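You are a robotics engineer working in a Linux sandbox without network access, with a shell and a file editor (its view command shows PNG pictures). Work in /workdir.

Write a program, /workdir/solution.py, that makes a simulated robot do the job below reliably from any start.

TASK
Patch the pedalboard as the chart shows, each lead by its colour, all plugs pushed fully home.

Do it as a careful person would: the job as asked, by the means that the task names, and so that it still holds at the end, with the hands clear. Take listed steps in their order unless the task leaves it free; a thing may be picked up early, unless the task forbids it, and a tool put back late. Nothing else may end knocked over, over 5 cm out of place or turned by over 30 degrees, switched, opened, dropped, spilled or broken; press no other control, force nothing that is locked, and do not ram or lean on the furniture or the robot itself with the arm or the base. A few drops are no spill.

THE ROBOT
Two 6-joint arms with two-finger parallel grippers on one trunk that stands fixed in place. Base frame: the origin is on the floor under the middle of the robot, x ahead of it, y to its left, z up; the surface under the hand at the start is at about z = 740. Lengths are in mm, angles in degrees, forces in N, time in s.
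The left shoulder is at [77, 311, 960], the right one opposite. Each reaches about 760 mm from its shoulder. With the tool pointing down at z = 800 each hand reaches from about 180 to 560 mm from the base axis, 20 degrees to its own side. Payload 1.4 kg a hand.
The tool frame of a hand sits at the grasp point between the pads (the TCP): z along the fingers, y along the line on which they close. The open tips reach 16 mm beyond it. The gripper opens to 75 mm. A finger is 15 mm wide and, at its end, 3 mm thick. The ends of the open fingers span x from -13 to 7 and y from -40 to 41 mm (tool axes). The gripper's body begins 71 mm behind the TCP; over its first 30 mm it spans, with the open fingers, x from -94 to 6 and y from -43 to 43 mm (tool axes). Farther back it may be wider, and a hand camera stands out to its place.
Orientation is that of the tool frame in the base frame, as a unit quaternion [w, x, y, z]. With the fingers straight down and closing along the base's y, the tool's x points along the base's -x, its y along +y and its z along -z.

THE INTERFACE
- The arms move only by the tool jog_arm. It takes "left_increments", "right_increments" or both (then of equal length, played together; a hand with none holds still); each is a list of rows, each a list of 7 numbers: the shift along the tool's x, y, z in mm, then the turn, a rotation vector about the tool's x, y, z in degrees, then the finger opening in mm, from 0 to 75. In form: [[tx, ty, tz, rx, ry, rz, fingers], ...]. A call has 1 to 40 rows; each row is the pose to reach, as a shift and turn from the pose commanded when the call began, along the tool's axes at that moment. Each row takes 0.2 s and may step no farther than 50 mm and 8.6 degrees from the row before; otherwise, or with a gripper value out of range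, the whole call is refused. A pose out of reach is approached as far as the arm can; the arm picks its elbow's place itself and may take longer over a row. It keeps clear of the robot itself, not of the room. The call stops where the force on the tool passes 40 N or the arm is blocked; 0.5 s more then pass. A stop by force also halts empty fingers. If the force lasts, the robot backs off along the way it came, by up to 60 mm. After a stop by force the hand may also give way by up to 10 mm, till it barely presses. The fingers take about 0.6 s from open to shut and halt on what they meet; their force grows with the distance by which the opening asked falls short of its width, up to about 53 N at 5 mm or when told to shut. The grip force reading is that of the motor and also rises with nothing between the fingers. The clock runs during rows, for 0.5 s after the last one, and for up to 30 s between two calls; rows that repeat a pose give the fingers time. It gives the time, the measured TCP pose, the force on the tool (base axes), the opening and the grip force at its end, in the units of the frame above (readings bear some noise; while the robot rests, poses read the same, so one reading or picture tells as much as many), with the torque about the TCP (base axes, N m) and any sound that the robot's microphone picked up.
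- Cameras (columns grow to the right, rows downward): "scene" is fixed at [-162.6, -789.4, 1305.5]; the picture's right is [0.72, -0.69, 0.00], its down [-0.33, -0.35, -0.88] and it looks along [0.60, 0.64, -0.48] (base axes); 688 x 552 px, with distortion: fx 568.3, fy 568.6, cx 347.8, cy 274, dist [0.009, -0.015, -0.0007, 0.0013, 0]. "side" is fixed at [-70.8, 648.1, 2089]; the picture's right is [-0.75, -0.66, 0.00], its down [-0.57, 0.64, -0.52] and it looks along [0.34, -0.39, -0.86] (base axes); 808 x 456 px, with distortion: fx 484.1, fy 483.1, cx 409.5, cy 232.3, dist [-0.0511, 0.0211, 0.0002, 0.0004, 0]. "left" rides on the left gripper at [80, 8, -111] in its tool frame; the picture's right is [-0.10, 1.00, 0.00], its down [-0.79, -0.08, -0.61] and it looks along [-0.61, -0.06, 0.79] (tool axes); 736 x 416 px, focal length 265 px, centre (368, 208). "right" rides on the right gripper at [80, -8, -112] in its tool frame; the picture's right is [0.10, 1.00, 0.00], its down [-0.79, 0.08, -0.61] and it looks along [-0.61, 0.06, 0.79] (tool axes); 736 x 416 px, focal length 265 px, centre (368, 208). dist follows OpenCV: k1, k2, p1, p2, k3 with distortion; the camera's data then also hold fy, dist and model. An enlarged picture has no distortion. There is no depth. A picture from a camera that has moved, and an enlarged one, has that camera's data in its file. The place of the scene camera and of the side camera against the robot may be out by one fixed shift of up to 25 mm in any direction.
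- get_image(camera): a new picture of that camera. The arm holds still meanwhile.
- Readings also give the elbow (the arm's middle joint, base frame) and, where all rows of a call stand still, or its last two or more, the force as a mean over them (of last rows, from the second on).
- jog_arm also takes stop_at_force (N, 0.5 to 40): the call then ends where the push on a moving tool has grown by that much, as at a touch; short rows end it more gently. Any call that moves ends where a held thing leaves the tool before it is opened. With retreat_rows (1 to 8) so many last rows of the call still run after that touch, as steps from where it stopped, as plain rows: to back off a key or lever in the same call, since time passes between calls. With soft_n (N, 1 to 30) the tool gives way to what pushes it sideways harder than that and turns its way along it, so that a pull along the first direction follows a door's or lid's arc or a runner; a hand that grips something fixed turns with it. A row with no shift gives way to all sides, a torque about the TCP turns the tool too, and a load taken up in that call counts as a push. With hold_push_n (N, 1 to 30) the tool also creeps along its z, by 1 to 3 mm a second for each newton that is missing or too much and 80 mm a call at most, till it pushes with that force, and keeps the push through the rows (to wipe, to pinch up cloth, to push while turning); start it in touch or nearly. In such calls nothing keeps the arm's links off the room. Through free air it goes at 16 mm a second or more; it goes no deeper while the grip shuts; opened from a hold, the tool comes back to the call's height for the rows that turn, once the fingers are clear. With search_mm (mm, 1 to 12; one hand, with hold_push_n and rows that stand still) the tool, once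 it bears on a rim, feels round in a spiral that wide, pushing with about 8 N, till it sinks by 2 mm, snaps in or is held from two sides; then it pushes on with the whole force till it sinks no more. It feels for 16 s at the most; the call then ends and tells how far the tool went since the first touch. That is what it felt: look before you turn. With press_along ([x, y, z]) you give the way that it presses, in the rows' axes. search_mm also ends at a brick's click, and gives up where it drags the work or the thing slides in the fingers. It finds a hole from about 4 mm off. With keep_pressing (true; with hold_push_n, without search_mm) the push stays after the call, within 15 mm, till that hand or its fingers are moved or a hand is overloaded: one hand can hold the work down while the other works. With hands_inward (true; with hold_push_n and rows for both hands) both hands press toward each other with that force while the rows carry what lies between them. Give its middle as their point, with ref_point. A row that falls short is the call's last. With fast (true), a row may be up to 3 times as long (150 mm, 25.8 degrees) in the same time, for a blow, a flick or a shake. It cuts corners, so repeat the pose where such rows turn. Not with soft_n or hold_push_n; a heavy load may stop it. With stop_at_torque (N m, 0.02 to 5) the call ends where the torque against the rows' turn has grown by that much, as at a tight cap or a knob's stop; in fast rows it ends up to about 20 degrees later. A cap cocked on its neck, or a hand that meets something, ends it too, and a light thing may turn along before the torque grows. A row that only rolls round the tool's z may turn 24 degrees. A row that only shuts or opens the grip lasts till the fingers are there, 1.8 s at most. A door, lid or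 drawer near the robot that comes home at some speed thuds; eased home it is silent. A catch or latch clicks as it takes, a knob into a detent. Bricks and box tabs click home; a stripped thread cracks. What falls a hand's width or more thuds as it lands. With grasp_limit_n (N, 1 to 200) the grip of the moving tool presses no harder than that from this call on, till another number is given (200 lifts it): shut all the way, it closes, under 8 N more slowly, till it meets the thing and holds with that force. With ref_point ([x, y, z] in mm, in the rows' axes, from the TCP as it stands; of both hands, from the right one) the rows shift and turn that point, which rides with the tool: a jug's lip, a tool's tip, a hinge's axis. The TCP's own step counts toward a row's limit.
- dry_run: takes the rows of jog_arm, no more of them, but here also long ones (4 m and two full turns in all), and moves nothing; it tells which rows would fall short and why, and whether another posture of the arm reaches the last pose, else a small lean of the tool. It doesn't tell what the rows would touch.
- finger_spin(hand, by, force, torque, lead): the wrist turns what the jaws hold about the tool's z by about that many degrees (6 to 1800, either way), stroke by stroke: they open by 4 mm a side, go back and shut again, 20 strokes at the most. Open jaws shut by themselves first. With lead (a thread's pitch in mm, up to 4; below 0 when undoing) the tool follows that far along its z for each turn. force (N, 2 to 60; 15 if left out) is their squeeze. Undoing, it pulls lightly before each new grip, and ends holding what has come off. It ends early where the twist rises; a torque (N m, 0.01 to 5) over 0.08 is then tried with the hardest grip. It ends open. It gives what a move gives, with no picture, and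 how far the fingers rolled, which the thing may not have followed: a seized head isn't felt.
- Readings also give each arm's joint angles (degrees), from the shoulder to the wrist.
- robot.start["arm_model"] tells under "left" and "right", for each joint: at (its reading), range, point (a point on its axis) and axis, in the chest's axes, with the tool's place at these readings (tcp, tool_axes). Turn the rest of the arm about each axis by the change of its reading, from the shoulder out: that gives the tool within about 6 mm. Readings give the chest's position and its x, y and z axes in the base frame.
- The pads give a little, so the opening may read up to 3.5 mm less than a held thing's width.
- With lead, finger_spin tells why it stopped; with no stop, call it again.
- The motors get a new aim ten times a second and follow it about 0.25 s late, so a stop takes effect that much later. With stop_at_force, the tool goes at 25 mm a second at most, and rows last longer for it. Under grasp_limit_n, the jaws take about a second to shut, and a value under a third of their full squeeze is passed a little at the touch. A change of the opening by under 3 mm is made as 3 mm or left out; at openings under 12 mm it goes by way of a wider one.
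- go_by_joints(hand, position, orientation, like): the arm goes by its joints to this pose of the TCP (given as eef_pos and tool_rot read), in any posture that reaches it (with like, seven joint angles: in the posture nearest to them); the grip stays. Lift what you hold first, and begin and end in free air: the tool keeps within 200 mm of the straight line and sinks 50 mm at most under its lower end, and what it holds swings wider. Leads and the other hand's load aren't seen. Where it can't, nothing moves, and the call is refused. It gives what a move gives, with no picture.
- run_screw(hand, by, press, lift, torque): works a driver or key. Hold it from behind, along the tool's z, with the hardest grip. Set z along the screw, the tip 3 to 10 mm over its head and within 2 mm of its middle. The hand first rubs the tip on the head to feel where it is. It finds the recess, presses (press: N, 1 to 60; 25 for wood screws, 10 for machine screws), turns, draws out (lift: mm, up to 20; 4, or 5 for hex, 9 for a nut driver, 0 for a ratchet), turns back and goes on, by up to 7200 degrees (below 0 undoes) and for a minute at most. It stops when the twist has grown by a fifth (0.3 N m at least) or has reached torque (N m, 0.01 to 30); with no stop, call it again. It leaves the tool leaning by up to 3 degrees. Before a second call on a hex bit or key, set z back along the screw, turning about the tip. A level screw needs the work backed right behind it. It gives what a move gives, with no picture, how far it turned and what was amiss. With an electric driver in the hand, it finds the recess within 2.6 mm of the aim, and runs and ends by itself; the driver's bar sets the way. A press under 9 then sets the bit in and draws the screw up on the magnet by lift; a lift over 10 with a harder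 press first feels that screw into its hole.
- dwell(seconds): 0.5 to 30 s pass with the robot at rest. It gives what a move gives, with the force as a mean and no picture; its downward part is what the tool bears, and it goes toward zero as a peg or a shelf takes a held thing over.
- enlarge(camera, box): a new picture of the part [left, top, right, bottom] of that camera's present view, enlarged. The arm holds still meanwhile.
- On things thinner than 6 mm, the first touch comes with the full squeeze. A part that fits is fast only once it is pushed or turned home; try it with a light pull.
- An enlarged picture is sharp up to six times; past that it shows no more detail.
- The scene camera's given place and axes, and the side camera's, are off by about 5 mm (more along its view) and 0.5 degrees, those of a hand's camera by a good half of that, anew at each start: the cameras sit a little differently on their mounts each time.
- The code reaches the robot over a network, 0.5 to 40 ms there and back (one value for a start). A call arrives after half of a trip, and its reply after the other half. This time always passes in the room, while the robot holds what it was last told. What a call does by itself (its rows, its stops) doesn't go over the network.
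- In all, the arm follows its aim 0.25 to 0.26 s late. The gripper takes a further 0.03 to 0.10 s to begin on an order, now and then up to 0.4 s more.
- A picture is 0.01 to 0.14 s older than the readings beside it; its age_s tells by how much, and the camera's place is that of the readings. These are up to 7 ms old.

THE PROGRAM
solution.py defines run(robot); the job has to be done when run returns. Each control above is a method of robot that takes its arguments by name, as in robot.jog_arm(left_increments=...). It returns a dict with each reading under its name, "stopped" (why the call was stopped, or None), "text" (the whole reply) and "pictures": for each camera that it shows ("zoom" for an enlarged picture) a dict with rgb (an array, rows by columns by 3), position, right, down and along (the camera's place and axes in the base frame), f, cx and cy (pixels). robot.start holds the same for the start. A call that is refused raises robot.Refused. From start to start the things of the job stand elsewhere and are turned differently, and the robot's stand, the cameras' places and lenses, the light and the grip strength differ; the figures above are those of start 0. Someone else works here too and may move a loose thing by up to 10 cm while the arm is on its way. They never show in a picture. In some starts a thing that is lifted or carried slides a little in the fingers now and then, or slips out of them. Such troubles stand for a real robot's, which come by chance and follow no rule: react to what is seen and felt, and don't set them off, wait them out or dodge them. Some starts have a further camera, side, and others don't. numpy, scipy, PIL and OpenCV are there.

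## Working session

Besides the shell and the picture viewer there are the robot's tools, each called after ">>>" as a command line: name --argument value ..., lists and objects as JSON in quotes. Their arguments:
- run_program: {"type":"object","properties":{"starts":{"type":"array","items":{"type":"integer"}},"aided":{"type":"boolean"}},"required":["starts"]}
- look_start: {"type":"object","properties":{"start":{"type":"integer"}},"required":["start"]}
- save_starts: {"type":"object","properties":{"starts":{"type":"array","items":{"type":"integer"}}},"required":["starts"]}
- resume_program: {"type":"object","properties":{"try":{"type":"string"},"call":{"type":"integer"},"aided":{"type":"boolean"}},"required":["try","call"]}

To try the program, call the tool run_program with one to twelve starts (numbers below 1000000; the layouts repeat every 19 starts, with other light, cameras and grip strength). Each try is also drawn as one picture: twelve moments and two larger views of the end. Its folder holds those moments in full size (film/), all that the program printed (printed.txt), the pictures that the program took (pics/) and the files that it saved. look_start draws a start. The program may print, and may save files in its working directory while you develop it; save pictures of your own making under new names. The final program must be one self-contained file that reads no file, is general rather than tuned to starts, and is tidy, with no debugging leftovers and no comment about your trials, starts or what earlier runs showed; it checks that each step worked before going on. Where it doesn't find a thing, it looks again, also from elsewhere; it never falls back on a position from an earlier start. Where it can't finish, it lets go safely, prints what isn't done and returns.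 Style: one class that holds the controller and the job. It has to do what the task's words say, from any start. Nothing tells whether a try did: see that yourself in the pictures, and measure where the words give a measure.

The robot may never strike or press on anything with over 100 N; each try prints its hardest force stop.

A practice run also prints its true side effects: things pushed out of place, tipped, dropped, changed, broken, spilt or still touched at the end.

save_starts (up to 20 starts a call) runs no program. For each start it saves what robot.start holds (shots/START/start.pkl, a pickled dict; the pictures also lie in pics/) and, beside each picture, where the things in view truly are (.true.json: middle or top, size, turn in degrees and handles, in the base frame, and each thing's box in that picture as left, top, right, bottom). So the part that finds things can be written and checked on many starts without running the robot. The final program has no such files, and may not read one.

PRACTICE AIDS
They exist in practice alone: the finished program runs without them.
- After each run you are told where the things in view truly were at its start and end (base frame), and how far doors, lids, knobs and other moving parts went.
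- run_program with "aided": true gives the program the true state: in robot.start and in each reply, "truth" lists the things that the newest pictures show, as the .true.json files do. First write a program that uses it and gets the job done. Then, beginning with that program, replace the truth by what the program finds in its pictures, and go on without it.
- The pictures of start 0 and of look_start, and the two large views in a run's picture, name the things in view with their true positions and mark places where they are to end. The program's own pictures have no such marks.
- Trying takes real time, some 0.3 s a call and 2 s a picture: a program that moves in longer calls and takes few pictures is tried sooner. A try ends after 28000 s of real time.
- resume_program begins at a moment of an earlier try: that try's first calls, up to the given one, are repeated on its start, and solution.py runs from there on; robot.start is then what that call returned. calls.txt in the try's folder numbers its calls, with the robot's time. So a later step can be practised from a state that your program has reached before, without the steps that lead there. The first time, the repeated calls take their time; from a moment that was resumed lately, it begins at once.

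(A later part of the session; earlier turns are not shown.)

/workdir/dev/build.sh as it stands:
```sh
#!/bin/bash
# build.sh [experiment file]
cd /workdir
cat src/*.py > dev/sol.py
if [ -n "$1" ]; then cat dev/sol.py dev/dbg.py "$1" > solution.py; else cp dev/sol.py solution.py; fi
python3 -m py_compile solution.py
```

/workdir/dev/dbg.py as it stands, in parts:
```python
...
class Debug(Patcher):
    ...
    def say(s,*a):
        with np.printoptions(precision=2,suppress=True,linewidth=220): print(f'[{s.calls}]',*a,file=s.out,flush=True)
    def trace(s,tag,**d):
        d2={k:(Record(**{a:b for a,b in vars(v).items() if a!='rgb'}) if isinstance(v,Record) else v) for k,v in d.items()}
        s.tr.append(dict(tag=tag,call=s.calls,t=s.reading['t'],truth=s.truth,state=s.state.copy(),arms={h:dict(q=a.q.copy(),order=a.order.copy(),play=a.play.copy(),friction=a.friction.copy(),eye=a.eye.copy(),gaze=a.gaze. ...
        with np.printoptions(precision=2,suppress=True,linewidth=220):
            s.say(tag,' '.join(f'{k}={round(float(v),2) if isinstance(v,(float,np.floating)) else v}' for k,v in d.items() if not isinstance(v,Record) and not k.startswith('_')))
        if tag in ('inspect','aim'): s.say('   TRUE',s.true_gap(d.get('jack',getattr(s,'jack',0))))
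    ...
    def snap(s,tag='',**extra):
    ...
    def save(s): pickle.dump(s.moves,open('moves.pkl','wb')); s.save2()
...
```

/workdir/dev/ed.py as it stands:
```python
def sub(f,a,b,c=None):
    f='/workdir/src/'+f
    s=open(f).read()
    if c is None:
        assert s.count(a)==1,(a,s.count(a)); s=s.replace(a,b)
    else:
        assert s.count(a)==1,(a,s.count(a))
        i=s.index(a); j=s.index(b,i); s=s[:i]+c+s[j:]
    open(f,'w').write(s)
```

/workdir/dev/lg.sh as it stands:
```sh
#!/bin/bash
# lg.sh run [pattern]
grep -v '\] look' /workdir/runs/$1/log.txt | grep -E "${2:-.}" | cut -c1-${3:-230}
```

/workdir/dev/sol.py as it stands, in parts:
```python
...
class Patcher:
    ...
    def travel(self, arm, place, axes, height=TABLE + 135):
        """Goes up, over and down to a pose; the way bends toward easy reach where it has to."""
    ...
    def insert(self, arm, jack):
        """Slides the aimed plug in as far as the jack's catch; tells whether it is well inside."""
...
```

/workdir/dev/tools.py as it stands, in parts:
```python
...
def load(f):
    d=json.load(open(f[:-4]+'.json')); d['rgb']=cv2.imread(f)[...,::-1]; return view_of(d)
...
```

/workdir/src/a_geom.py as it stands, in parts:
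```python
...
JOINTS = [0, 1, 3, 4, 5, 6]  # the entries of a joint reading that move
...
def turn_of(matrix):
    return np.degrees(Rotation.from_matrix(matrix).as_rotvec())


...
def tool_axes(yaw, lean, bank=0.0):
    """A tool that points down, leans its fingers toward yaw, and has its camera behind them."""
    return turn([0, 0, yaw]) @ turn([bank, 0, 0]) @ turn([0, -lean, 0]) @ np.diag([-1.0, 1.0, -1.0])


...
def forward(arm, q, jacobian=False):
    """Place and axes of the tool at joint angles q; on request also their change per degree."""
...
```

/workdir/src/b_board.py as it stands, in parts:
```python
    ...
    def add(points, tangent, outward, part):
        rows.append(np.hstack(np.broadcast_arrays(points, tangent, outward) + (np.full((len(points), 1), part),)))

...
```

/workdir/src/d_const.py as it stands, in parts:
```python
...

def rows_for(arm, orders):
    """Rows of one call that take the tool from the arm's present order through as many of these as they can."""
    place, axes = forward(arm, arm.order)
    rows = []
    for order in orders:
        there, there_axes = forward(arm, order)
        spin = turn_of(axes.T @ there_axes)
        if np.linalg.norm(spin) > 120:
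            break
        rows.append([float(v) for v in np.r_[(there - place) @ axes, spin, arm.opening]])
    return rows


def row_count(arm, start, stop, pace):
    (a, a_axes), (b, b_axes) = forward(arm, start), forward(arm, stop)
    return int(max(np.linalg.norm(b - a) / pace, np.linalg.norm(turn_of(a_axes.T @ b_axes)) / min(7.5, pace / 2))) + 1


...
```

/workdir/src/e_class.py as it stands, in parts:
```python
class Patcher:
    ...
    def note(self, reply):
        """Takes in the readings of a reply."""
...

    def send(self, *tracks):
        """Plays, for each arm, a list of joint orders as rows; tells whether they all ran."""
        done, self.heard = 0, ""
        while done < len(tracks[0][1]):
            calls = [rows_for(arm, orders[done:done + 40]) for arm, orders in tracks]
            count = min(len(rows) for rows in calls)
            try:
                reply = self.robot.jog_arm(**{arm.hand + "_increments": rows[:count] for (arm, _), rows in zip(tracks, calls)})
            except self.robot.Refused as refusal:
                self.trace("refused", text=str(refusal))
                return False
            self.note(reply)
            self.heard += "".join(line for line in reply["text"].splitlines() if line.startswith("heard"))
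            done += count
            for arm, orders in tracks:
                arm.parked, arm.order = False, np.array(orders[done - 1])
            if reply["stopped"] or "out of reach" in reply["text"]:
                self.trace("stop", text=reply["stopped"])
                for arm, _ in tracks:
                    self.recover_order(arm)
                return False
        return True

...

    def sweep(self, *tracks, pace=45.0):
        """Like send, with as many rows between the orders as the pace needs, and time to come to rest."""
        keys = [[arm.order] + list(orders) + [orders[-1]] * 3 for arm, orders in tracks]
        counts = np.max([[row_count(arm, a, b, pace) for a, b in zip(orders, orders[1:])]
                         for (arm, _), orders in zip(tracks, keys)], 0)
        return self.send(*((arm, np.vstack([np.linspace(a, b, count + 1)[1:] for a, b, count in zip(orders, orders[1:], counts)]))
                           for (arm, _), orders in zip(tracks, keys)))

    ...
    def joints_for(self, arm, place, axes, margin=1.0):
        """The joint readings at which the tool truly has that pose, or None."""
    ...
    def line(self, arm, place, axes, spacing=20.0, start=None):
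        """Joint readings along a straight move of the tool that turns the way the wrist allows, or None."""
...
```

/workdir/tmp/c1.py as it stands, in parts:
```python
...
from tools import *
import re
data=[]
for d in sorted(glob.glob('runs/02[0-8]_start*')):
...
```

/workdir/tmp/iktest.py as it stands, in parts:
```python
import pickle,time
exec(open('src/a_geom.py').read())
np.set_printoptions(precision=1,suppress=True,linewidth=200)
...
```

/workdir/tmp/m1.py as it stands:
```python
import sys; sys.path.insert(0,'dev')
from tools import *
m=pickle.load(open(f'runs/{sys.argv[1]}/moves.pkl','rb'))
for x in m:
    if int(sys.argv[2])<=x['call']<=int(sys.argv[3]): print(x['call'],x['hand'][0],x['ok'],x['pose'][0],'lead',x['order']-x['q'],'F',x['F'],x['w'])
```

```bash
cd /workdir && cat > tmp/m2.py <<'E'
import sys; sys.path.insert(0,'dev')
from tools import *
import glob
for r in sorted(glob.glob('runs/02[89]_*')):
    try: m=pickle.load(open(r+'/moves.pkl','rb'))
    except Exception as e: continue
    seen=set()
    for x in m:
        if not x['ok'] and x['call'] not in seen:
            seen.add(x['call'])
print(m[0]['text'])
E
python3 tmp/m2.py; grep -h NOTE runs/029*/log.txt | cut -c1-330 | head -40; cat dev/tools.py; sed -n 1,40p src/b_board.py
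```

```text
t: 2.8
left_eef_pos: [315.9, 239.0, 990.9]
left_tool_rot: [0.003, 0.004, 1.0, 0.004]
left_contact_force: [-0.5, 0.1, 0.4]
left_mean force: [-0.17, 0.25, -0.11]
left_torque: [0.02, 0.0, 0.01]
left_gripper_width: 75.1
left_grip_force: 0.0
left_joint angles: [11.9, 7.3, 0.0, 94.3, 78.3, 90.5, 11.4]
left_elbow: [112.1, 288.9, 1221.9]
right_eef_pos: [292.9, -490.1, 969.3]
right_tool_rot: [0.11, 0.178, 0.978, -0.017]
right_contact_force: [5.0, -3.1, 1.7]
right_mean force: [4.24, -3.19, 2.19]
right_torque: [-0.02, 0.11, 0.01]
right_gripper_width: 75.1
right_grip_force: 0.0
right_joint angles: [-39.1, 4.2, 0.0, 101.7, 62.0, 85.6, -17.9]
right_elbow: [91.0, -325.0, 1222.9]
right joints allow a turn about the tool's z of: [140.0, -100.0]
chest position: [0.1, -0.0, 960.1]
chest axes: [[1.0, 0.0, 0.0], [0.0, 1.0, 0.0], [0.0, 0.0, 1.0]]
[102] NOTE ['heard: snap']
[299] NOTE ['heard: snap']
import sys; sys.path.insert(0,'/workdir/dev')
import sol
from sol import *
import pickle,json,glob,os
np.set_printoptions(precision=2,suppress=True,linewidth=200)
def load(f):
    d=json.load(open(f[:-4]+'.json')); d['rgb']=cv2.imread(f)[...,::-1]; return view_of(d)
def P(start):
    class Rb: pass
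    r=Rb(); r.start=pickle.load(open(f'/workdir/shots/{start}/start.pkl','rb')); return Patcher(r)
def canvas(v,k=1): return cv2.resize(np.ascontiguousarray(v.rgb[...,::-1]).astype(np.uint8),None,fx=k,fy=k,interpolation=cv2.INTER_CUBIC)
def dots(im,v,pts,k=1,col=(255,255,255),r=1):
    for p in project(v,np.asarray(pts)): cv2.circle(im,tuple(np.round(((p+.5)*k-.5)*16).astype(int).tolist()),r*16,col,-1,cv2.LINE_AA,4)
def ring(p,s,r):
    a=np.linspace(0,6.283,24,endpoint=False)[:,None];u=unit(np.cross(p.way,[.1,.2,1]));w=np.cross(p.way,u)
    return p.place+s*p.way+r*(np.cos(a)*u+np.sin(a)*w)
def draw_plug(im,v,p,k=1):
    dots(im,v,plug_outline(v.place,p,unit(v.place-p.place)@p.way<-.35,True)[0],k)
    for s,r in((sol.COLLAR,6.6),(sol.COLLAR,3.15),(sol.TIP,1.8),(sol.BOOT,2.6)): dots(im,v,ring(p,s,r),k,(255,0,255))
def load_run(run):
    run='/workdir/runs/'+run
    tr=pickle.load(open(run+'/trace.pkl','rb'))
    files=sorted(glob.glob(run+'/pics/*.png'),key=lambda f:int(os.path.basename(f).split('_')[0]))
    looks=[t for t in tr if t['tag']=='look']
    mine=[f for f in files if ('zoom' in f or 'left' in f or 'right' in f) and '/000_' not in f]
    if len(looks)!=len(mine): print('pictures',len(looks),len(mine))
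    pic={t['call']:f for t,f in zip(looks,mine)}
    return tr,pic
def with_rgb(v,f):
    v.rgb=cv2.imread(f)[...,::-1].astype(np.float32); return v
def true_plugs(t,colour=None):
    out=[]
    for p in t['truth'] or []:
        if 'patch plug' in p['name'] and (colour is None or p['name'].startswith(colour)):
            h=np.radians(p['yaw']-90); s=np.radians(p.get('tilt',90)-90)
            way=np.array([np.cos(h)*np.cos(s),np.sin(h)*np.cos(s),np.sin(s)])
            out.append(Record(colour=p['name'].split()[0],centre=np.array(p['centre']),place=np.array(p['centre'])-11.3*way,way=way,up=UP))
    return out
def true_board(t):
    b=[p for p in t['truth'] or [] if p['name']=='pedalboard']
    return (np.array([*b[0]['centre'][:2],740]),turn([0,0,b[0]['yaw']+90])) if b else None
def plot(series,xl,yl,size=(260,260),title=''):
    im=np.full((size[1],size[0],3),255,np.uint8)
    def px(x,y): return int((x-xl[0])/(xl[1]-xl[0])*size[0]),int((yl[1]-y)/(yl[1]-yl[0])*size[1])
    for v in range(int(xl[0]),int(xl[1])+1): cv2.line(im,px(v,yl[0]),px(v,yl[1]),(200,200,200) if v else (90,90,90))
    for v in range(int(yl[0]),int(yl[1])+1): cv2.line(im,px(xl[0],v),px(xl[1],v),(200,200,200) if v else (90,90,90))
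    for xs,ys,c in series:
        for x,y in zip(xs,ys): cv2.circle(im,px(x,y),1,c,-1)
    cv2.rectangle(im,(0,0),(size[0]-1,size[1]-1),(0,0,0)); cv2.putText(im,title,(4,14),0,.45,(0,0,0)); return im

# ---------------------------------------------------------------- edges

def find_edges(view, points, tangents, outward, tints, reach, floor=5.0):
    """Searches across each model edge point for the step where its tint falls off outward.

    Returns the indices of the points that were found, their pixels and the search directions.
    """
    if len(points) == 0:
        return np.zeros(0, int), np.zeros((0, 2)), np.zeros((0, 2))
    at = project(view, points)
    along = unit(project(view, points + 0.2 * tangents) - at)
    across = np.c_[-along[:, 1], along[:, 0]]
    across *= np.sign(((project(view, points + 0.2 * outward) - at) * across).sum(1))[:, None]
    steps = np.arange(-reach - 1.5, reach + 1.51, 0.5)
    line = at[:, None] + across[:, None] * steps[None, :, None]
    profile = sum(sample(view.rgb, line + along[:, None] * side) for side in (-1, 0, 1)) / 3
    profile = (profile * tints[:, None]).sum(2)
    fall = profile[:, :-2] - profile[:, 2:]
    fall = (fall[:, :-2] + fall[:, 1:-1] + fall[:, 2:]) / 3
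    peak = (fall[:, 1:-1] * (1 - 0.5 * (steps[3:-3] / reach) ** 2)).argmax(1) + 1
    before, best, after = (fall[np.arange(len(at)), peak + k] for k in (-1, 0, 1))
    offset = steps[peak + 2] + 0.25 * (before - after) / np.minimum(before - 2 * best + after, -1e-6)
    found = np.flatnonzero((best > floor) & (best >= before) & (best >= after))
    return found, (at + across * offset[:, None])[found], across[found]


def robust_step(residual, start, prior, scale, rounds=4):
    """Minimises outlier-proof pixel residuals plus a Gaussian prior about zero.

    Returns the solution, its information matrix and the residuals.
    """
    x = np.array(start, float)
    for _ in range(rounds):
        miss = residual(x)
        jac = np.array([(residual(x + step) - miss) / 0.01 for step in 0.01 * np.eye(len(x))]).T
        weight = 1 / (1 + (miss / scale) ** 2) / (3 * scale) ** 2
        information = (jac * weight[:, None]).T @ jac + prior
        x = x - np.linalg.solve(information, jac.T @ (weight * miss) + prior @ x)
    return x, information, residual(x)
```

```bash
cd /workdir && ls runs/029_start15; sed -n 80,100p runs/029_start15/calls.txt | cut -c1-250; python3 - <<'E'
import pickle
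s=pickle.load(open('/workdir/shots/0/start.pkl','rb'))
import json
print(s['arm_model']['left']); print(s['text'][:1500])
E
```

```text
calls.txt
film
film.png
log.txt
moves.pkl
pics
printed.txt
snap_111.pkl
snap_126.pkl
snap_152.pkl
snap_177.pkl
snap_179.pkl
snap_22.pkl
snap_43.pkl
snap_63.pkl
snap_93.pkl
solution.py
trace.pkl
80 142.7 s jog_arm
81 144.0 s jog_arm
82 147.1 s jog_arm
83 150.3 s jog_arm
84 153.4 s jog_arm
85 156.5 s jog_arm
86 159.7 s jog_arm
87 163.0 s jog_arm
88 168.4 s jog_arm
89 169.7 s dwell
90 171.0 s jog_arm
91 173.8 s jog_arm
92 173.8 s get_image
93 173.9 s enlarge
94 180.5 s jog_arm
95 181.9 s jog_arm
96 184.0 s jog_arm
97 184.0 s get_image
98 184.1 s enlarge
99 186.1 s jog_arm
100 187.4 s jog_arm
{'at': [-32.21, 5.64, 0.0, 97.09, 78.0, 90.64, -31.63], 'range': [[-148.0, 173.0], [-88.0, 118.0], [0.0, 0.0], [2.0, 175.0], [-88.0, 88.0], [2.0, 178.0], [-118.0, 118.0]], 'point': [[60.0, 300.0, -40.9], [76.9, 310.6, 0.0], [76.9, 310.6, 0.0], [98.9, 324.5, 262.7], [312.3, 458.9, 267.3], [344.9, 479.4, 192.8], [310.9, 458.5, 158.0]], 'axis': [[0.0, 0.0, -1.0], [-0.533, 0.8461, 0.0], [0.0, 0.0, 0.0], [-0.533, 0.8461, 0.0], [-0.533, 0.8461, 0.0], [0.8461, 0.5329, -0.0127], [0.0167, -0.0026, 0.9999]], 'slides': [False, False, False, False, False, False, False], 'tcp': [264.7, 458.4, 27.7], 'tool_axes': [[-0.9998, -0.0101, 0.0166], [-0.01, 0.9999, 0.0028], [-0.0167, 0.0026, -0.9999]]}
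t: 0.0
left_eef_pos: [264.8, 458.4, 988.0]
left_tool_rot: [-0.009, -0.005, 1.0, 0.002]
left_contact_force: [0.5, -0.6, 0.6]
left_torque: [0.01, 0.01, 0.02]
left_gripper_width: 75.0
left_grip_force: 0.1
left_joint angles: [-32.2, 5.6, 0.0, 97.1, 78.0, 90.6, -31.6]
left_elbow: [99.0, 324.0, 1223.1]
right_eef_pos: [259.8, -466.5, 989.1]
right_tool_rot: [-0.005, 0.004, 1.0, 0.0]
right_contact_force: [0.8, 0.4, -0.2]
right_torque: [0.03, -0.01, 0.02]
right_gripper_width: 75.0
right_grip_force: 0.0
right_joint angles: [-34.2, 5.5, 0.0, 96.8, 78.2, 90.3, -33.7]
right_elbow: [97.1, -325.2, 1223.0]
chest position: [-0.0, -0.1, 959.9]
chest axes: [[1.0, -0.0004, 0.0], [0.0004, 1.0, 0.0], [0.0, 0.0, 1.0]]
```

```bash
cd /workdir && cat > tmp/m2.py <<'E'
import sys; sys.path.insert(0,'dev')
from tools import *
import glob,re
from collections import Counter
C=Counter()
for r in sorted(glob.glob('runs/0*')):
    try: m=pickle.load(open(r+'/moves.pkl','rb'))
    except Exception as e: continue
    seen=set()
    for x in m:
        t=x.get('text','')
        for l in t.split('\n'):
            if not re.match(r'(left|right)_(eef|tool|contact|mean|torque|grip|joint|elbow)|chest|t:|(left|right) joints',l):
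                C[re.sub(r'-?[\d.]+','N',l)[:330]]+=1
for k,v in C.most_common(40): print(v,k)
E
python3 tmp/m2.py; grep -rh "out of reach" runs/*/printed.txt runs/*/log.txt 2>/dev/null | cut -c1-400 | sort | uniq -c | sort -rn | head -20
```

```text
300 stops so far: N
72 stops so far: N, the hardest at N N
9 heard: snap
9 stopped in row N (left hand): the arm was blocked; the commanded pose is now the measured one
9 stopped in row N (right hand): the arm was blocked (hand on something outside); the commanded pose is now the measured one
7 right hand out of reach, approached as far as the arm can: row N (row N: joint N at its end (N is at the shoulder); short by N mm and N degrees)
7 right hand out of reach, approached as far as the arm can: row N (row N: the arm would meet the robot's body; short by N mm and N degrees)
4 stopped in row N (left hand): the arm was blocked (hand on something outside); the commanded pose is now the measured one
3 right hand out of reach, approached as far as the arm can: row N (row N: the arm would meet the other arm; short by N mm and N degrees)
2 stopped in row N (right hand): the force on the tool passed its limit at N N (the readings are from after the stop); the commanded pose is now the measured one
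      2 left hand out of reach, approached as far as the arm can: row 1 (row 1: the arm can't take that pose from this posture; short by 0.0 mm and 0.0 degrees)
      1 [58] NOTE ['right hand out of reach, approached as far as the arm can: row 1 (row 1: joint 4 at its end (1 is at the shoulder); short by 10.0 mm and 4.0 degrees)']
      1 [57] NOTE ['right hand out of reach, approached as far as the arm can: row 4 (row 4: joint 4 at its end (1 is at the shoulder); short by 4.0 mm and 3.0 degrees)']
      1 [56] NOTE ['right hand out of reach, approached as far as the arm can: row 1 (row 1: joint 4 at its end (1 is at the shoulder); short by 18.0 mm and 1.0 degrees)']
      1 [55] NOTE ['right hand out of reach, approached as far as the arm can: row 1 (row 1: joint 4 at its end (1 is at the shoulder); short by 13.0 mm and 1.0 degrees)']
      1 [54] NOTE ['right hand out of reach, approached as far as the arm can: row 6 (row 6: joint 4 at its end (1 is at the shoulder); short by 14.0 mm and 5.0 degrees)']
      1 [53] NOTE ['right hand out of reach, approached as far as the arm can: row 21 (row 21: the arm would meet the other arm; short by 12.0 mm and 2.0 degrees)']
      1 [52] NOTE ['right hand out of reach, approached as far as the arm can: row 1 (row 1: joint 4 at its end (1 is at the shoulder); short by 33.0 mm and 7.0 degrees)']
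      1 [51] NOTE ['right hand out of reach, approached as far as the arm can: row 4 (row 4: joint 4 at its end (1 is at the shoulder); short by 8.0 mm and 1.0 degrees)']
      1 [49] NOTE ['right hand out of reach, approached as far as the arm can: row 30 (row 30: the arm would meet the other arm; short by 5.0 mm and 0.0 degrees)']
      1 [48] NOTE ['right hand out of reach, approached as far as the arm can: row 21 (row 21: the arm would meet the other arm; short by 17.0 mm and 3.0 degrees)']
      1 [40] NOTE ["right hand out of reach, approached as far as the arm can: row 1 (row 1: the arm would meet the robot's body; short by 36.0 mm and 7.0 degrees)"]
      1 [39] NOTE ["right hand out of reach, approached as far as the arm can: row 1 (row 1: the arm would meet the robot's body; short by 38.0 mm and 7.0 degrees)"]
      1 [38] NOTE ["right hand out of reach, approached as far as the arm can: row 1 (row 1: the arm would meet the robot's body; short by 38.0 mm and 7.0 degrees)"]
      1 [37] NOTE ["right hand out of reach, approached as far as the arm can: row 1 (row 1: the arm would meet the robot's body; short by 35.0 mm and 7.0 degrees)"]
      1 [36] NOTE ["right hand out of reach, approached as far as the arm can: row 1 (row 1: the arm would meet the robot's body; short by 31.0 mm and 6.0 degrees)"]
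      1 [35] NOTE ["right hand out of reach, approached as far as the arm can: row 1 (row 1: the arm would meet the robot's body; short by 37.0 mm and 7.0 degrees)"]
      1 [34] NOTE ["right hand out of reach, approached as far as the arm can: row 3 (row 3: the arm would meet the robot's body; short by 20.0 mm and 4.0 degrees)"]
```

```bash
cd /workdir && dev/lg.sh 029_start7 'holding|shove|stop|held back|plan|SNAP|no way|inspect|TRUE' 250 | head -50; python3 tmp/m1.py 029_start7 98 108; grep -l dry_run runs/*/calls.txt; grep -n "BARE_SPOTS\|^JACKS\|^BOXES\|^CATCH\|DEPTH" src/b_board.py src/c_plug.py
```

```text
[22] SNAP locate {'colour': 'blue'}
[48] SNAP locate {'colour': 'blue'}
[53] plan hand=left colour=blue lean=24 jack=5
[63] SNAP plug_in {'hand': 'left', 'jack': 5}
[71]    TRUE ([513.0, 130.0, 789.0], -102.0, [(array([-45.7,   1.7,  -1. ]), 89, 78.0)])
[76]    TRUE ([513.0, 130.0, 789.0], -102.0, [(array([-36.3,   0.7,   2. ]), 89, 78.0)])
[82]    TRUE ([513.0, 130.0, 789.0], -102.0, [(array([-37.2,   0.4,   1. ]), 89, 78.0)])
[88]    TRUE ([513.0, 130.0, 789.0], -102.0, [(array([-40.6,   1.8,   0. ]), 88, 78.0)])
[99] holding y=-170 lean=10 force=[ -9.38   2.03 -24.  ]
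[103] stop text=stopped in row 6 (left hand): the arm was blocked (arm near the other arm); the commanded pose is now the measured one
[105] shove n=20 heard= off=[18.61  1.04  1.24] jack=5 helper=[   8.43 -168.24   91.07]
[112] inspect jack=5 gap=11.56 share=0.87 place=[-29.36   0.19   0.02] way=[ 1.   -0.    0.02]
[112]    TRUE ([514.0, 130.0, 789.0], -102.0, [(array([-16.6,  -0.3,   0. ]), 91, 78.0)])
[112] SNAP push_home {'jack': 5}
[117] inspect jack=5 gap=12.01 share=0.86 place=[-29.81   0.12   0.14] way=[ 1.   -0.    0.01]
[117]    TRUE ([514.0, 130.0, 789.0], -102.0, [(array([-16.6,  -0.3,   0. ]), 91, 78.0)])
[132] holding y=30 lean=10 force=[ -9.38   2.05 -24.  ]
[136] stop text=stopped in row 10 (right hand): the arm was blocked; the commanded pose is now the measured one
[138] shove n=20 heard= off=[25.53 -0.98 -0.71] jack=5 helper=[ 7.92 31.81 92.11]
[145] inspect jack=5 gap=3.14 share=0.94 place=[-20.94   0.22  -0.  ] way=[ 1.   -0.    0.02]
[145]    TRUE ([514.0, 130.0, 789.0], -102.0, [(array([-7.6,  0.6,  0. ]), 91, 77.0)])
[145] SNAP push_home {'jack': 5}
[149] inspect jack=5 gap=3.33 share=0.94 place=[-21.13   0.18   0.06] way=[ 1.   -0.    0.02]
[149]    TRUE ([514.0, 130.0, 789.0], -102.0, [(array([-7.6,  0.6,  0. ]), 91, 77.0)])
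[162] holding y=30 lean=10 force=[ -9.38   2.06 -24.  ]
[166] stop text=None
[168] shove n=20 heard=heard: snap off=[32.45 -2.63  1.02] jack=5 helper=[ 2.61 28.32 88.02]
[171] stop text=None
[174] stop text=None
[176] stop text=None
[178] stop text=None
[181] inspect jack=5 gap=0.0 share=0.0 place=[-17.8   0.    0. ] way=[1. 0. 0.]
[181]    TRUE ([514.0, 130.0, 789.0], -102.0, [(array([-4.5,  0.3,  0. ]), 90, 78.0)])
[182] held back strain=[ 0.    0.   -1.21  6.26  0.    0.  ] place=[ 291.07 -473.19  927.26]
[185] held back strain=[ 0.    0.    0.   -3.66  0.    0.  ] place=[378.55  88.37 859.26]
[187] held back strain=[ 0.    0.   -0.73  4.89  1.07  0.  ] place=[ 291.68 -473.7   925.6 ]
[189] held back strain=[ 0.    0.    0.   -5.43  0.    0.  ] place=[398.24 119.15 856.04]
[191] held back strain=[ 0.    0.   -0.72  4.33  1.15  0.  ] place=[ 292.33 -473.07  926.17]
[193] held back strain=[ 0.    0.    0.   -3.96  0.    0.  ] place=[385.1   50.81 855.78]
[194] SNAP locate {'colour': 'blue'}
[195] held back strain=[ 0.    0.   -1.09  4.41  1.12  0.  ] place=[ 293.33 -473.23  924.55]
[197] held back strain=[ 0.    0.    0.79 -3.83 -0.36  0.  ] place=[407.76 489.48 916.25]
[199] stop text=None
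[203] held back strain=[ 0.    0.   -1.16  4.02  0.99  0.  ] place=[ 293.48 -472.43  924.69]
[226] SNAP locate {'colour': 'blue'}
[231] plan hand=left colour=blue lean=24 jack=1
[243] SNAP plug_in {'hand': 'left', 'jack': 1}
[251]    TRUE ([514.0, 130.0, 789.0], -102.0, [(array([-46.9,  -0.2,  -1. ]), 90, 78.0)])
[254]    TRUE ([514.0, 130.0, 789.0], -102.0, [(array([-36.7,  -0.1,   0. ]), 90, 78.0)])
[266] holding y=-30 lean=38 force=[ -9.38   2.03 -24.  ]
98 r True [488.06 -40.5  880.53] lead [ 0.13  0.05  1.5  -0.59 -0.5  -0.38] F [-7.6 -4.1 -1. ] 0.0
100 r True [491.52 -41.4  831.49] lead [-0.11  0.71  1.44 -1.8  -0.16 -0.25] F [1.9 2.  3.6] 0.0
101 r True [490.84 -41.08 830.87] lead [-0.05  1.88  0.92 -0.24  0.18  0.2 ] F [-5.7 -3.7  3.2] 0.0
102 l True [416.01  77.59 799.24] lead [-0.77 -0.8  -2.28 -9.12  2.58 -0.08] F [-8.4  1.2 -0.9] 12.5
105 l False [414.94  77.63 798.35] lead [-0.9  -0.82 -2.48 -9.57  2.89  0.18] F [-1.6  0.2  0.4] 12.5
105 r False [491.09 -40.31 831.59] lead [-0.18  2.21  1.    0.06 -0.03  0.11] F [2.1 1.1 1.7] 0.0
106 l True [415.    77.72 798.54] lead [ 0.02  0.04 -0.02  0.   -0.01 -0.1 ] F [ 0.5 -1.4  1. ] 12.5
107 r True [489.   -42.   832.43] lead [ 0.06  0.3  -0.39 -0.58  0.21  0.1 ] F [0.4 0.9 0.8] 0.0
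108 r True [483.44 -45.95 876.32] lead [ 0.02  1.06 -1.89  0.68  0.05  0.01] F [-9.8 -6.1 -2. ] 0.0
runs/013_start16/calls.txt
src/b_board.py:70:JACKS = np.array([[-54.3, y + side, 47.0] for y in (150, 50, -50, -150) for side in (20, -20)])
src/b_board.py:71:BOXES = [(np.array([-54, y - 39, 29.0]), np.array([54, y + 39, 75.1]), 4.0) for y in (150, 50, -50, -150)]
src/b_board.py:72:BOXES += [(np.array([-56, -215, 12.5]), np.array([56, 215, 29.3]), 3.5),
src/b_board.py:74:BARE_SPOTS = [y + side for y in (150, 50, -50, -150) for side in (20, -20)]  # y of places between knobs and switch
src/c_plug.py:8:DEPTH = TIP - COLLAR
src/c_plug.py:9:CATCH, HOME = 11.0, 3.0  # how far a plug stands out at the jack's catch, and at the most when it counts as home
```

```bash
cd /workdir && head -c 1500 runs/013_start16/printed.txt; echo; grep -n "dry_run" -B3 -A8 runs/013_start16/solution.py | tail -50; ls runs
```

```text
914-        rows=[]; xs=list(range(340,200,-5))
915-        for x in xs:
916-            A=tool_axes(yaw,lean); rows.append([float(v) for v in np.r_[(np.array([x,170,z])-place)@axes,turn_of(axes.T@A),13]])
917:        r=robot.dry_run(left_increments=rows)
918-        d.say(z,lean,yaw,'eye offset',A@L.eye,r['text'][:900])
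919-    d.travel(L,[330,170,830],tool_axes(0,25))
920-    robot.get_image(camera='scene')
921-    d.travel(R,[300,-100,900],tool_axes(90,45)); d.grip(R,75); d.look(R); 
922-    place,axes=d.pose(L); d.look_at(R,place+axes@L.eye,150)
923-    d.say(place,axes,L.eye)
002_start0
003_start1
004_start1
005_start11
005_start14
005_start4
006_start4
007_start4
008_start14
008_start4
009_start4
010_start4
011_start14
012_start14
013_start16
014_start14
015_start14
016_start14
017_start14
018_start14
019_start14
020_start14
021_start14
022_start14
023_start14
024_start14
025_start14
026_start3
027_start15
027_start16
027_start2
027_start7
028_start0
028_start14
028_start15
028_start16
028_start2
028_start7
029_start15
029_start16
029_start7
```

```bash
cd /workdir && tail -12 runs/013_start16/log.txt | cut -c1-900; sed -n 900,916p runs/013_start16/solution.py
```

```text
[2] 797 30 0 eye offset [-125.31    7.3    55.36] left hand would fall short: row 7, 8, 9, 10, 11, 12, 13, 14, 15, 16, 17, 18, 19, 20, 21, 22, 23, 24, 25, 26, 27, 28 (row 7: the arm would meet the robot's body; short by 4.0 mm and 0.0 degrees; no clear posture reaches the last pose from here; it does with the tool turned by [0.0, 15.0, 0.0] degrees about the base axes)
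[2] 797 22 0 eye offset [-116.39    7.3    72.26] every row is in reach
[2] 797 15 0 eye offset [-106.72    7.3    85.9 ] every row is in reach
[2] 757 30 0 eye offset [-125.31    7.3    55.36] left hand would fall short: row 7, 8, 9, 10, 11, 12, 13, 14, 15, 16, 17, 18, 19, 20, 21, 22, 23, 24, 25, 26, 27, 28 (row 7: the arm would meet the robot's body; short by 4.0 mm and 0.0 degrees; no clear posture reaches the last pose from here; it does with the tool turned by [0.0, 30.0, 0.0] degrees about the base axes)
[2] 757 22 0 eye offset [-116.39    7.3    72.26] left hand would fall short: row 9, 10, 11, 12, 13, 14, 15, 16, 17, 18, 19, 20, 21, 22, 23, 24, 25, 26, 27, 28 (row 9: the arm would meet the robot's body; short by 5.0 mm and 0.0 degrees; no clear posture reaches the last pose from here; it does with the tool turned by [0.0, 30.0, 0.0] degrees about the base axes)
[2] 757 30 45 eye offset [-93.77 -83.45  55.36] left hand would fall short: row 13, 14, 15, 16, 17, 18, 19, 20, 21, 22, 23, 24, 25, 26, 27, 28 (row 13: the arm would meet the robot's body; short by 4.0 mm and 0.0 degrees; no clear posture reaches the last pose from here)
[2] 830 30 0 eye offset [-125.31    7.3    55.36] every row is in reach
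[6] look hand=right
[7] look hand=right
[7] [330.15 171.69 826.57] [[-0.91 -0.01  0.42]
 [-0.    1.    0.01]
 [-0.42  0.01 -0.91]] [  80.85    7.3  -110.6 ]
        s.moves.append(dict(hand=arm.hand,call=s.calls,order=np.array(orders[-1]),q=arm.q.copy(),F=s.force(arm),M=np.array(s.reading[arm.hand+'_torque']),ok=ok,t=s.reading['t'],pose=s.pose(arm),w=s.width(arm),text=s.reading['text']))
        return ok
    def save(s): pickle.dump(s.moves,open('moves.pkl','wb')); s.save2()
    def save2(s): pickle.dump(s.tr,open('trace.pkl','wb'))
def run(robot):
    d=Debug(robot)
    try: job(d,robot)
    finally: d.save()
def job(d,robot):
    L,R=d.arms['left'],d.arms['right']
    d.travel(R,[280,-480,980],tool_axes(0,5))
    d.travel(L,[360,170,900],tool_axes(0,25))
    place,axes=forward(L,L.order)
    for z,lean,yaw in ((797,30,0),(797,22,0),(797,15,0),(757,30,0),(757,22,0),(757,30,45),(830,30,0)):
        rows=[]; xs=list(range(340,200,-5))
        for x in xs:
            A=tool_axes(yaw,lean); rows.append([float(v) for v in np.r_[(np.array([x,170,z])-place)@axes,turn_of(axes.T@A),13]])
```

```bash
cd /workdir && cat > tmp/e1.py <<'E'
import sys; sys.path.insert(0,'/workdir/dev')
from ed import sub
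sub('d_const.py','def rows_for(arm, orders):','def row_count(','''def rows_for(arm, orders):
    """The rows of one call that take the tool from the arm's present order through these."""
    place, axes = forward(arm, arm.order)
    poses = (forward(arm, order) for order in orders)
    return [[float(v) for v in np.r_[(there - place) @ axes, turn_of(axes.T @ there_axes), arm.opening]] for there, there_axes in poses]


''')
sub('e_class.py','    def send(self, *tracks):','    def sweep(self,','''    def rehearse(self, *tracks):
        """Whether the robot could play these joint orders without falling short or meeting itself."""
        count = len(tracks[0][1])
        picks = np.linspace(count - 1, 0, min(count, 40)).round().astype(int)[::-1]
        try:
            reply = self.robot.dry_run(**{arm.hand + "_increments": rows_for(arm, np.array(orders)[picks]) for arm, orders in tracks})
        except self.robot.Refused as refusal:
            self.trace("refused", text=str(refusal))
            return False
        if "fall short" in reply["text"]:
            self.trace("rehearsal", text=re.sub(r"(, \\d+)+", "..", reply["text"])[:200], count=count)
        return "fall short" not in reply["text"]

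    def send(self, *tracks):
        """Plays, for each arm, a list of joint orders as rows; tells whether they all ran."""
        done, self.heard = 0, ""
        while done < len(tracks[0][1]):
            calls = np.array([rows_for(arm, orders[done:done + 40]) for arm, orders in tracks])
            count = max(1, np.cumprod(np.linalg.norm(calls[..., 3:6], axis=2).max(0) < 120).sum())
            try:
                reply = self.robot.jog_arm(**{arm.hand + "_increments": rows[:count].tolist() for (arm, _), rows in zip(tracks, calls)})
            except self.robot.Refused as refusal:
                self.trace("refused", text=str(refusal))
                return False
            self.note(reply)
            self.heard += "".join(line for line in reply["text"].splitlines() if line.startswith("heard"))
            short = re.search(r"out of reach.*?row (\\d+)", reply["text"])
            done += min(int(short.group(1)), count) if short else count
            for arm, orders in tracks:
                arm.parked, arm.order = False, arm.q.copy() if reply["stopped"] else np.array(orders[done - 1])
            if reply["stopped"] or short:
                self.trace("stop", text=reply["stopped"] or reply["text"][short.start():][:200])
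                for arm, _ in tracks:
                    arm.doubt[:, 0, 0] += arm.friction ** 2
                return False
        return True

''')
sub('a_geom.py','from collections import Counter','import re\nfrom collections import Counter')
E
python3 tmp/e1.py
cat >> dev/dbg.py <<'E'
    def drive_home(s,arm,jack): s.jack=jack; s.snap('drive_home',hand=arm.hand,jack=jack); return super().drive_home(arm,jack)
E
cat > tmp/x1.py <<'E'
def run(robot):
    d=Debug(robot); r=d.robot
    try:
        L=d.arms['left']
        def quat(A):
            x,y,z,w=Rotation.from_matrix(A).as_quat(); return [float(v) for v in (w,x,y,z)]
        def go(q):
            p,A=forward(L,q); like=np.zeros(7); like[JOINTS]=q
            t=d.reading['t']; t0=time.time()
            try: rep=r.go_by_joints(hand='left',position=[float(v) for v in p],orientation=quat(A),like=[float(v) for v in like])
            except r.Refused as e: d.say('refused',e); return
            d.note(rep); L.order=q.copy(); d.say('GO',d.reading['t']-t,time.time()-t0,L.q-q,[l for l in rep['text'].split('\n') if not l.startswith(('left_','right_','chest'))])
        def centre():
            o=L.order.copy(); out=[]
            for s in (1,-1):
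                d.sweep((L,[o+s*6,o])); out.append(o-L.q)
            d.say('band centre',(out[0]+out[1])/2,'half',(out[1]-out[0])/2)
        centre()
        d.travel(L,[400,200,930],tool_axes(-10,20)); centre()
        go(L.q.copy()); centre()
        d.sweep((L,[L.order+[3,3,3,12,5,5]])); L.order=L.order-[3,3,3,12,5,5]; centre()
        go(L.q.copy()); centre()
        q=d.joints_for(L,np.array([290,490,970.]),tool_axes(20,12)); go(q); centre()
        q=d.joints_for(L,np.array([420,0,930.]),tool_axes(-20,32)); go(q); centre()
        path=d.line(L,np.array([290,490,970.]),tool_axes(20,12))
        t0=time.time(); d.say(d.rehearse((L,path)),len(path),time.time()-t0)
        t0=time.time(); d.say(d.rehearse((L,path[:2])),time.time()-t0)
        t0=time.time(); d.say(d.sweep((L,path[:2])),time.time()-t0)
    finally: d.save()
E
dev/build.sh tmp/x1.py
```

```text
(no output)
```

>>> run_program --starts '[7]' --aided true

```text
start 7: the program ran to its end; ended at 43 s after 23 calls; force stops 0; side effects: none; picture: runs/030_start7/film.png
truly, at the start (base frame, mm): red pedal lead middle [643.0, 625.0, 743.0]; red patch plug middle [538.0, 661.0, 747.0], turned -99.0 degrees; red patch plug middle [532.0, 620.0, 747.0], turned -99.0 degrees; yellow pedal lead middle [679.0, -311.0, 743.0]; yellow patch plug middle [574.0, -275.0, 747.0], turned -98.0 degrees; yellow patch plug middle [568.0, -317.0, 747.0], turned -98.0 degrees; green pedal lead middle [553.0, -369.0, 743.0]; green patch plug middle [442.0, -366.0, 747.0], turned -81.0 degrees; green patch plug middle [449.0, -408.0, 747.0], turned -81.0 degrees; blue pedal lead middle [557.0, 576.0, 743.0]; blue patch plug middle [446.0, 592.0, 747.0], turned -81.0 degrees; blue patch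 plug middle [452.0, 550.0, 747.0], turned -81.0 degrees; pedalboard middle [513.0, 130.0, 789.0], turned -102.0 degrees; patching work board middle [499.0, 133.0, 751.0], turned -102.0 degrees
truly, at the end (base frame, mm): red pedal lead middle [643.0, 625.0, 743.0]; red patch plug middle [538.0, 661.0, 747.0], turned -99.0 degrees; red patch plug middle [532.0, 620.0, 747.0], turned -99.0 degrees; yellow pedal lead middle [679.0, -311.0, 743.0]; yellow patch plug middle [574.0, -275.0, 747.0], turned -98.0 degrees; yellow patch plug middle [568.0, -317.0, 747.0], turned -98.0 degrees; green pedal lead middle [553.0, -369.0, 743.0]; green patch plug middle [442.0, -366.0, 747.0], turned -81.0 degrees; green patch plug middle [449.0, -408.0, 747.0], turned -81.0 degrees; blue pedal lead middle [557.0, 576.0, 743.0]; blue patch plug middle [446.0, 592.0, 747.0], turned -81.0 degrees; blue patch plug middle [452.0, 550.0, 747.0], turned -81.0 degrees; pedalboard middle [513.0, 130.0, 789.0], turned -102.0 degrees; patching work board middle [499.0, 133.0, 751.0], turned -102.0 degrees; patch chart middle [814.0, 51.0, 873.0], turned -101.0 degrees
```

```bash
cd /workdir && dev/lg.sh 030_start7 . 330
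```

```text
[2] band centre [-0.   -0.06  0.1  -0.1  -0.03  0.03] half [0.27 0.52 0.93 0.51 0.77 0.84]
[5] band centre [-0.21 -0.19  0.07 -0.03 -0.16 -0.37] half [-0.02  0.85  0.53  0.73  0.56  0.45]
[6] GO 0.7999999999999989 0.21148228645324707 [-0.05 -0.05  0.01 -0.02 -0.08 -0.01] ['t: 12.7']
[8] band centre [ 0.    0.05 -0.07 -0.22  0.05  0.05] half [0.46 0.99 0.4  0.73 0.77 0.95]
[11] band centre [ -2.86  -3.2   -2.88 -12.03  -4.97  -4.8 ] half [0.41 0.7  0.7  0.55 0.75 0.8 ]
[12] GO 0.8000000000000007 0.2116239070892334 [-0.09 -0.   -0.02  0.09 -0.11  0.  ] ['t: 24.5']
[14] band centre [ 0.07 -0.05  0.07 -0.08  0.07  0.05] half [0.11 0.86 0.76 0.4  0.64 0.45]
[15] GO 1.3999999999999986 0.43735790252685547 [ 0.44  1.14  0.85 -1.11  2.03  2.15] ['t: 30.5']
[17] band centre [ 0.03 -0.15  0.05 -0.07  0.04 -0.06] half [0.29 0.51 1.23 0.31 0.75 0.5 ]
[18] GO 1.5999999999999943 0.5657904148101807 [ 0.21 -1.    1.19  1.28 -1.84 -1.88] ['t: 36.8']
[20] band centre [ 0.09 -0.3   0.35 -0.1   0.19  0.28] half [-0.01  1.06  0.06  0.86  0.65  0.5 ]
[21] True 26 0.07194209098815918
[22] True 0.04940223693847656
[23] True 0.38768792152404785
```

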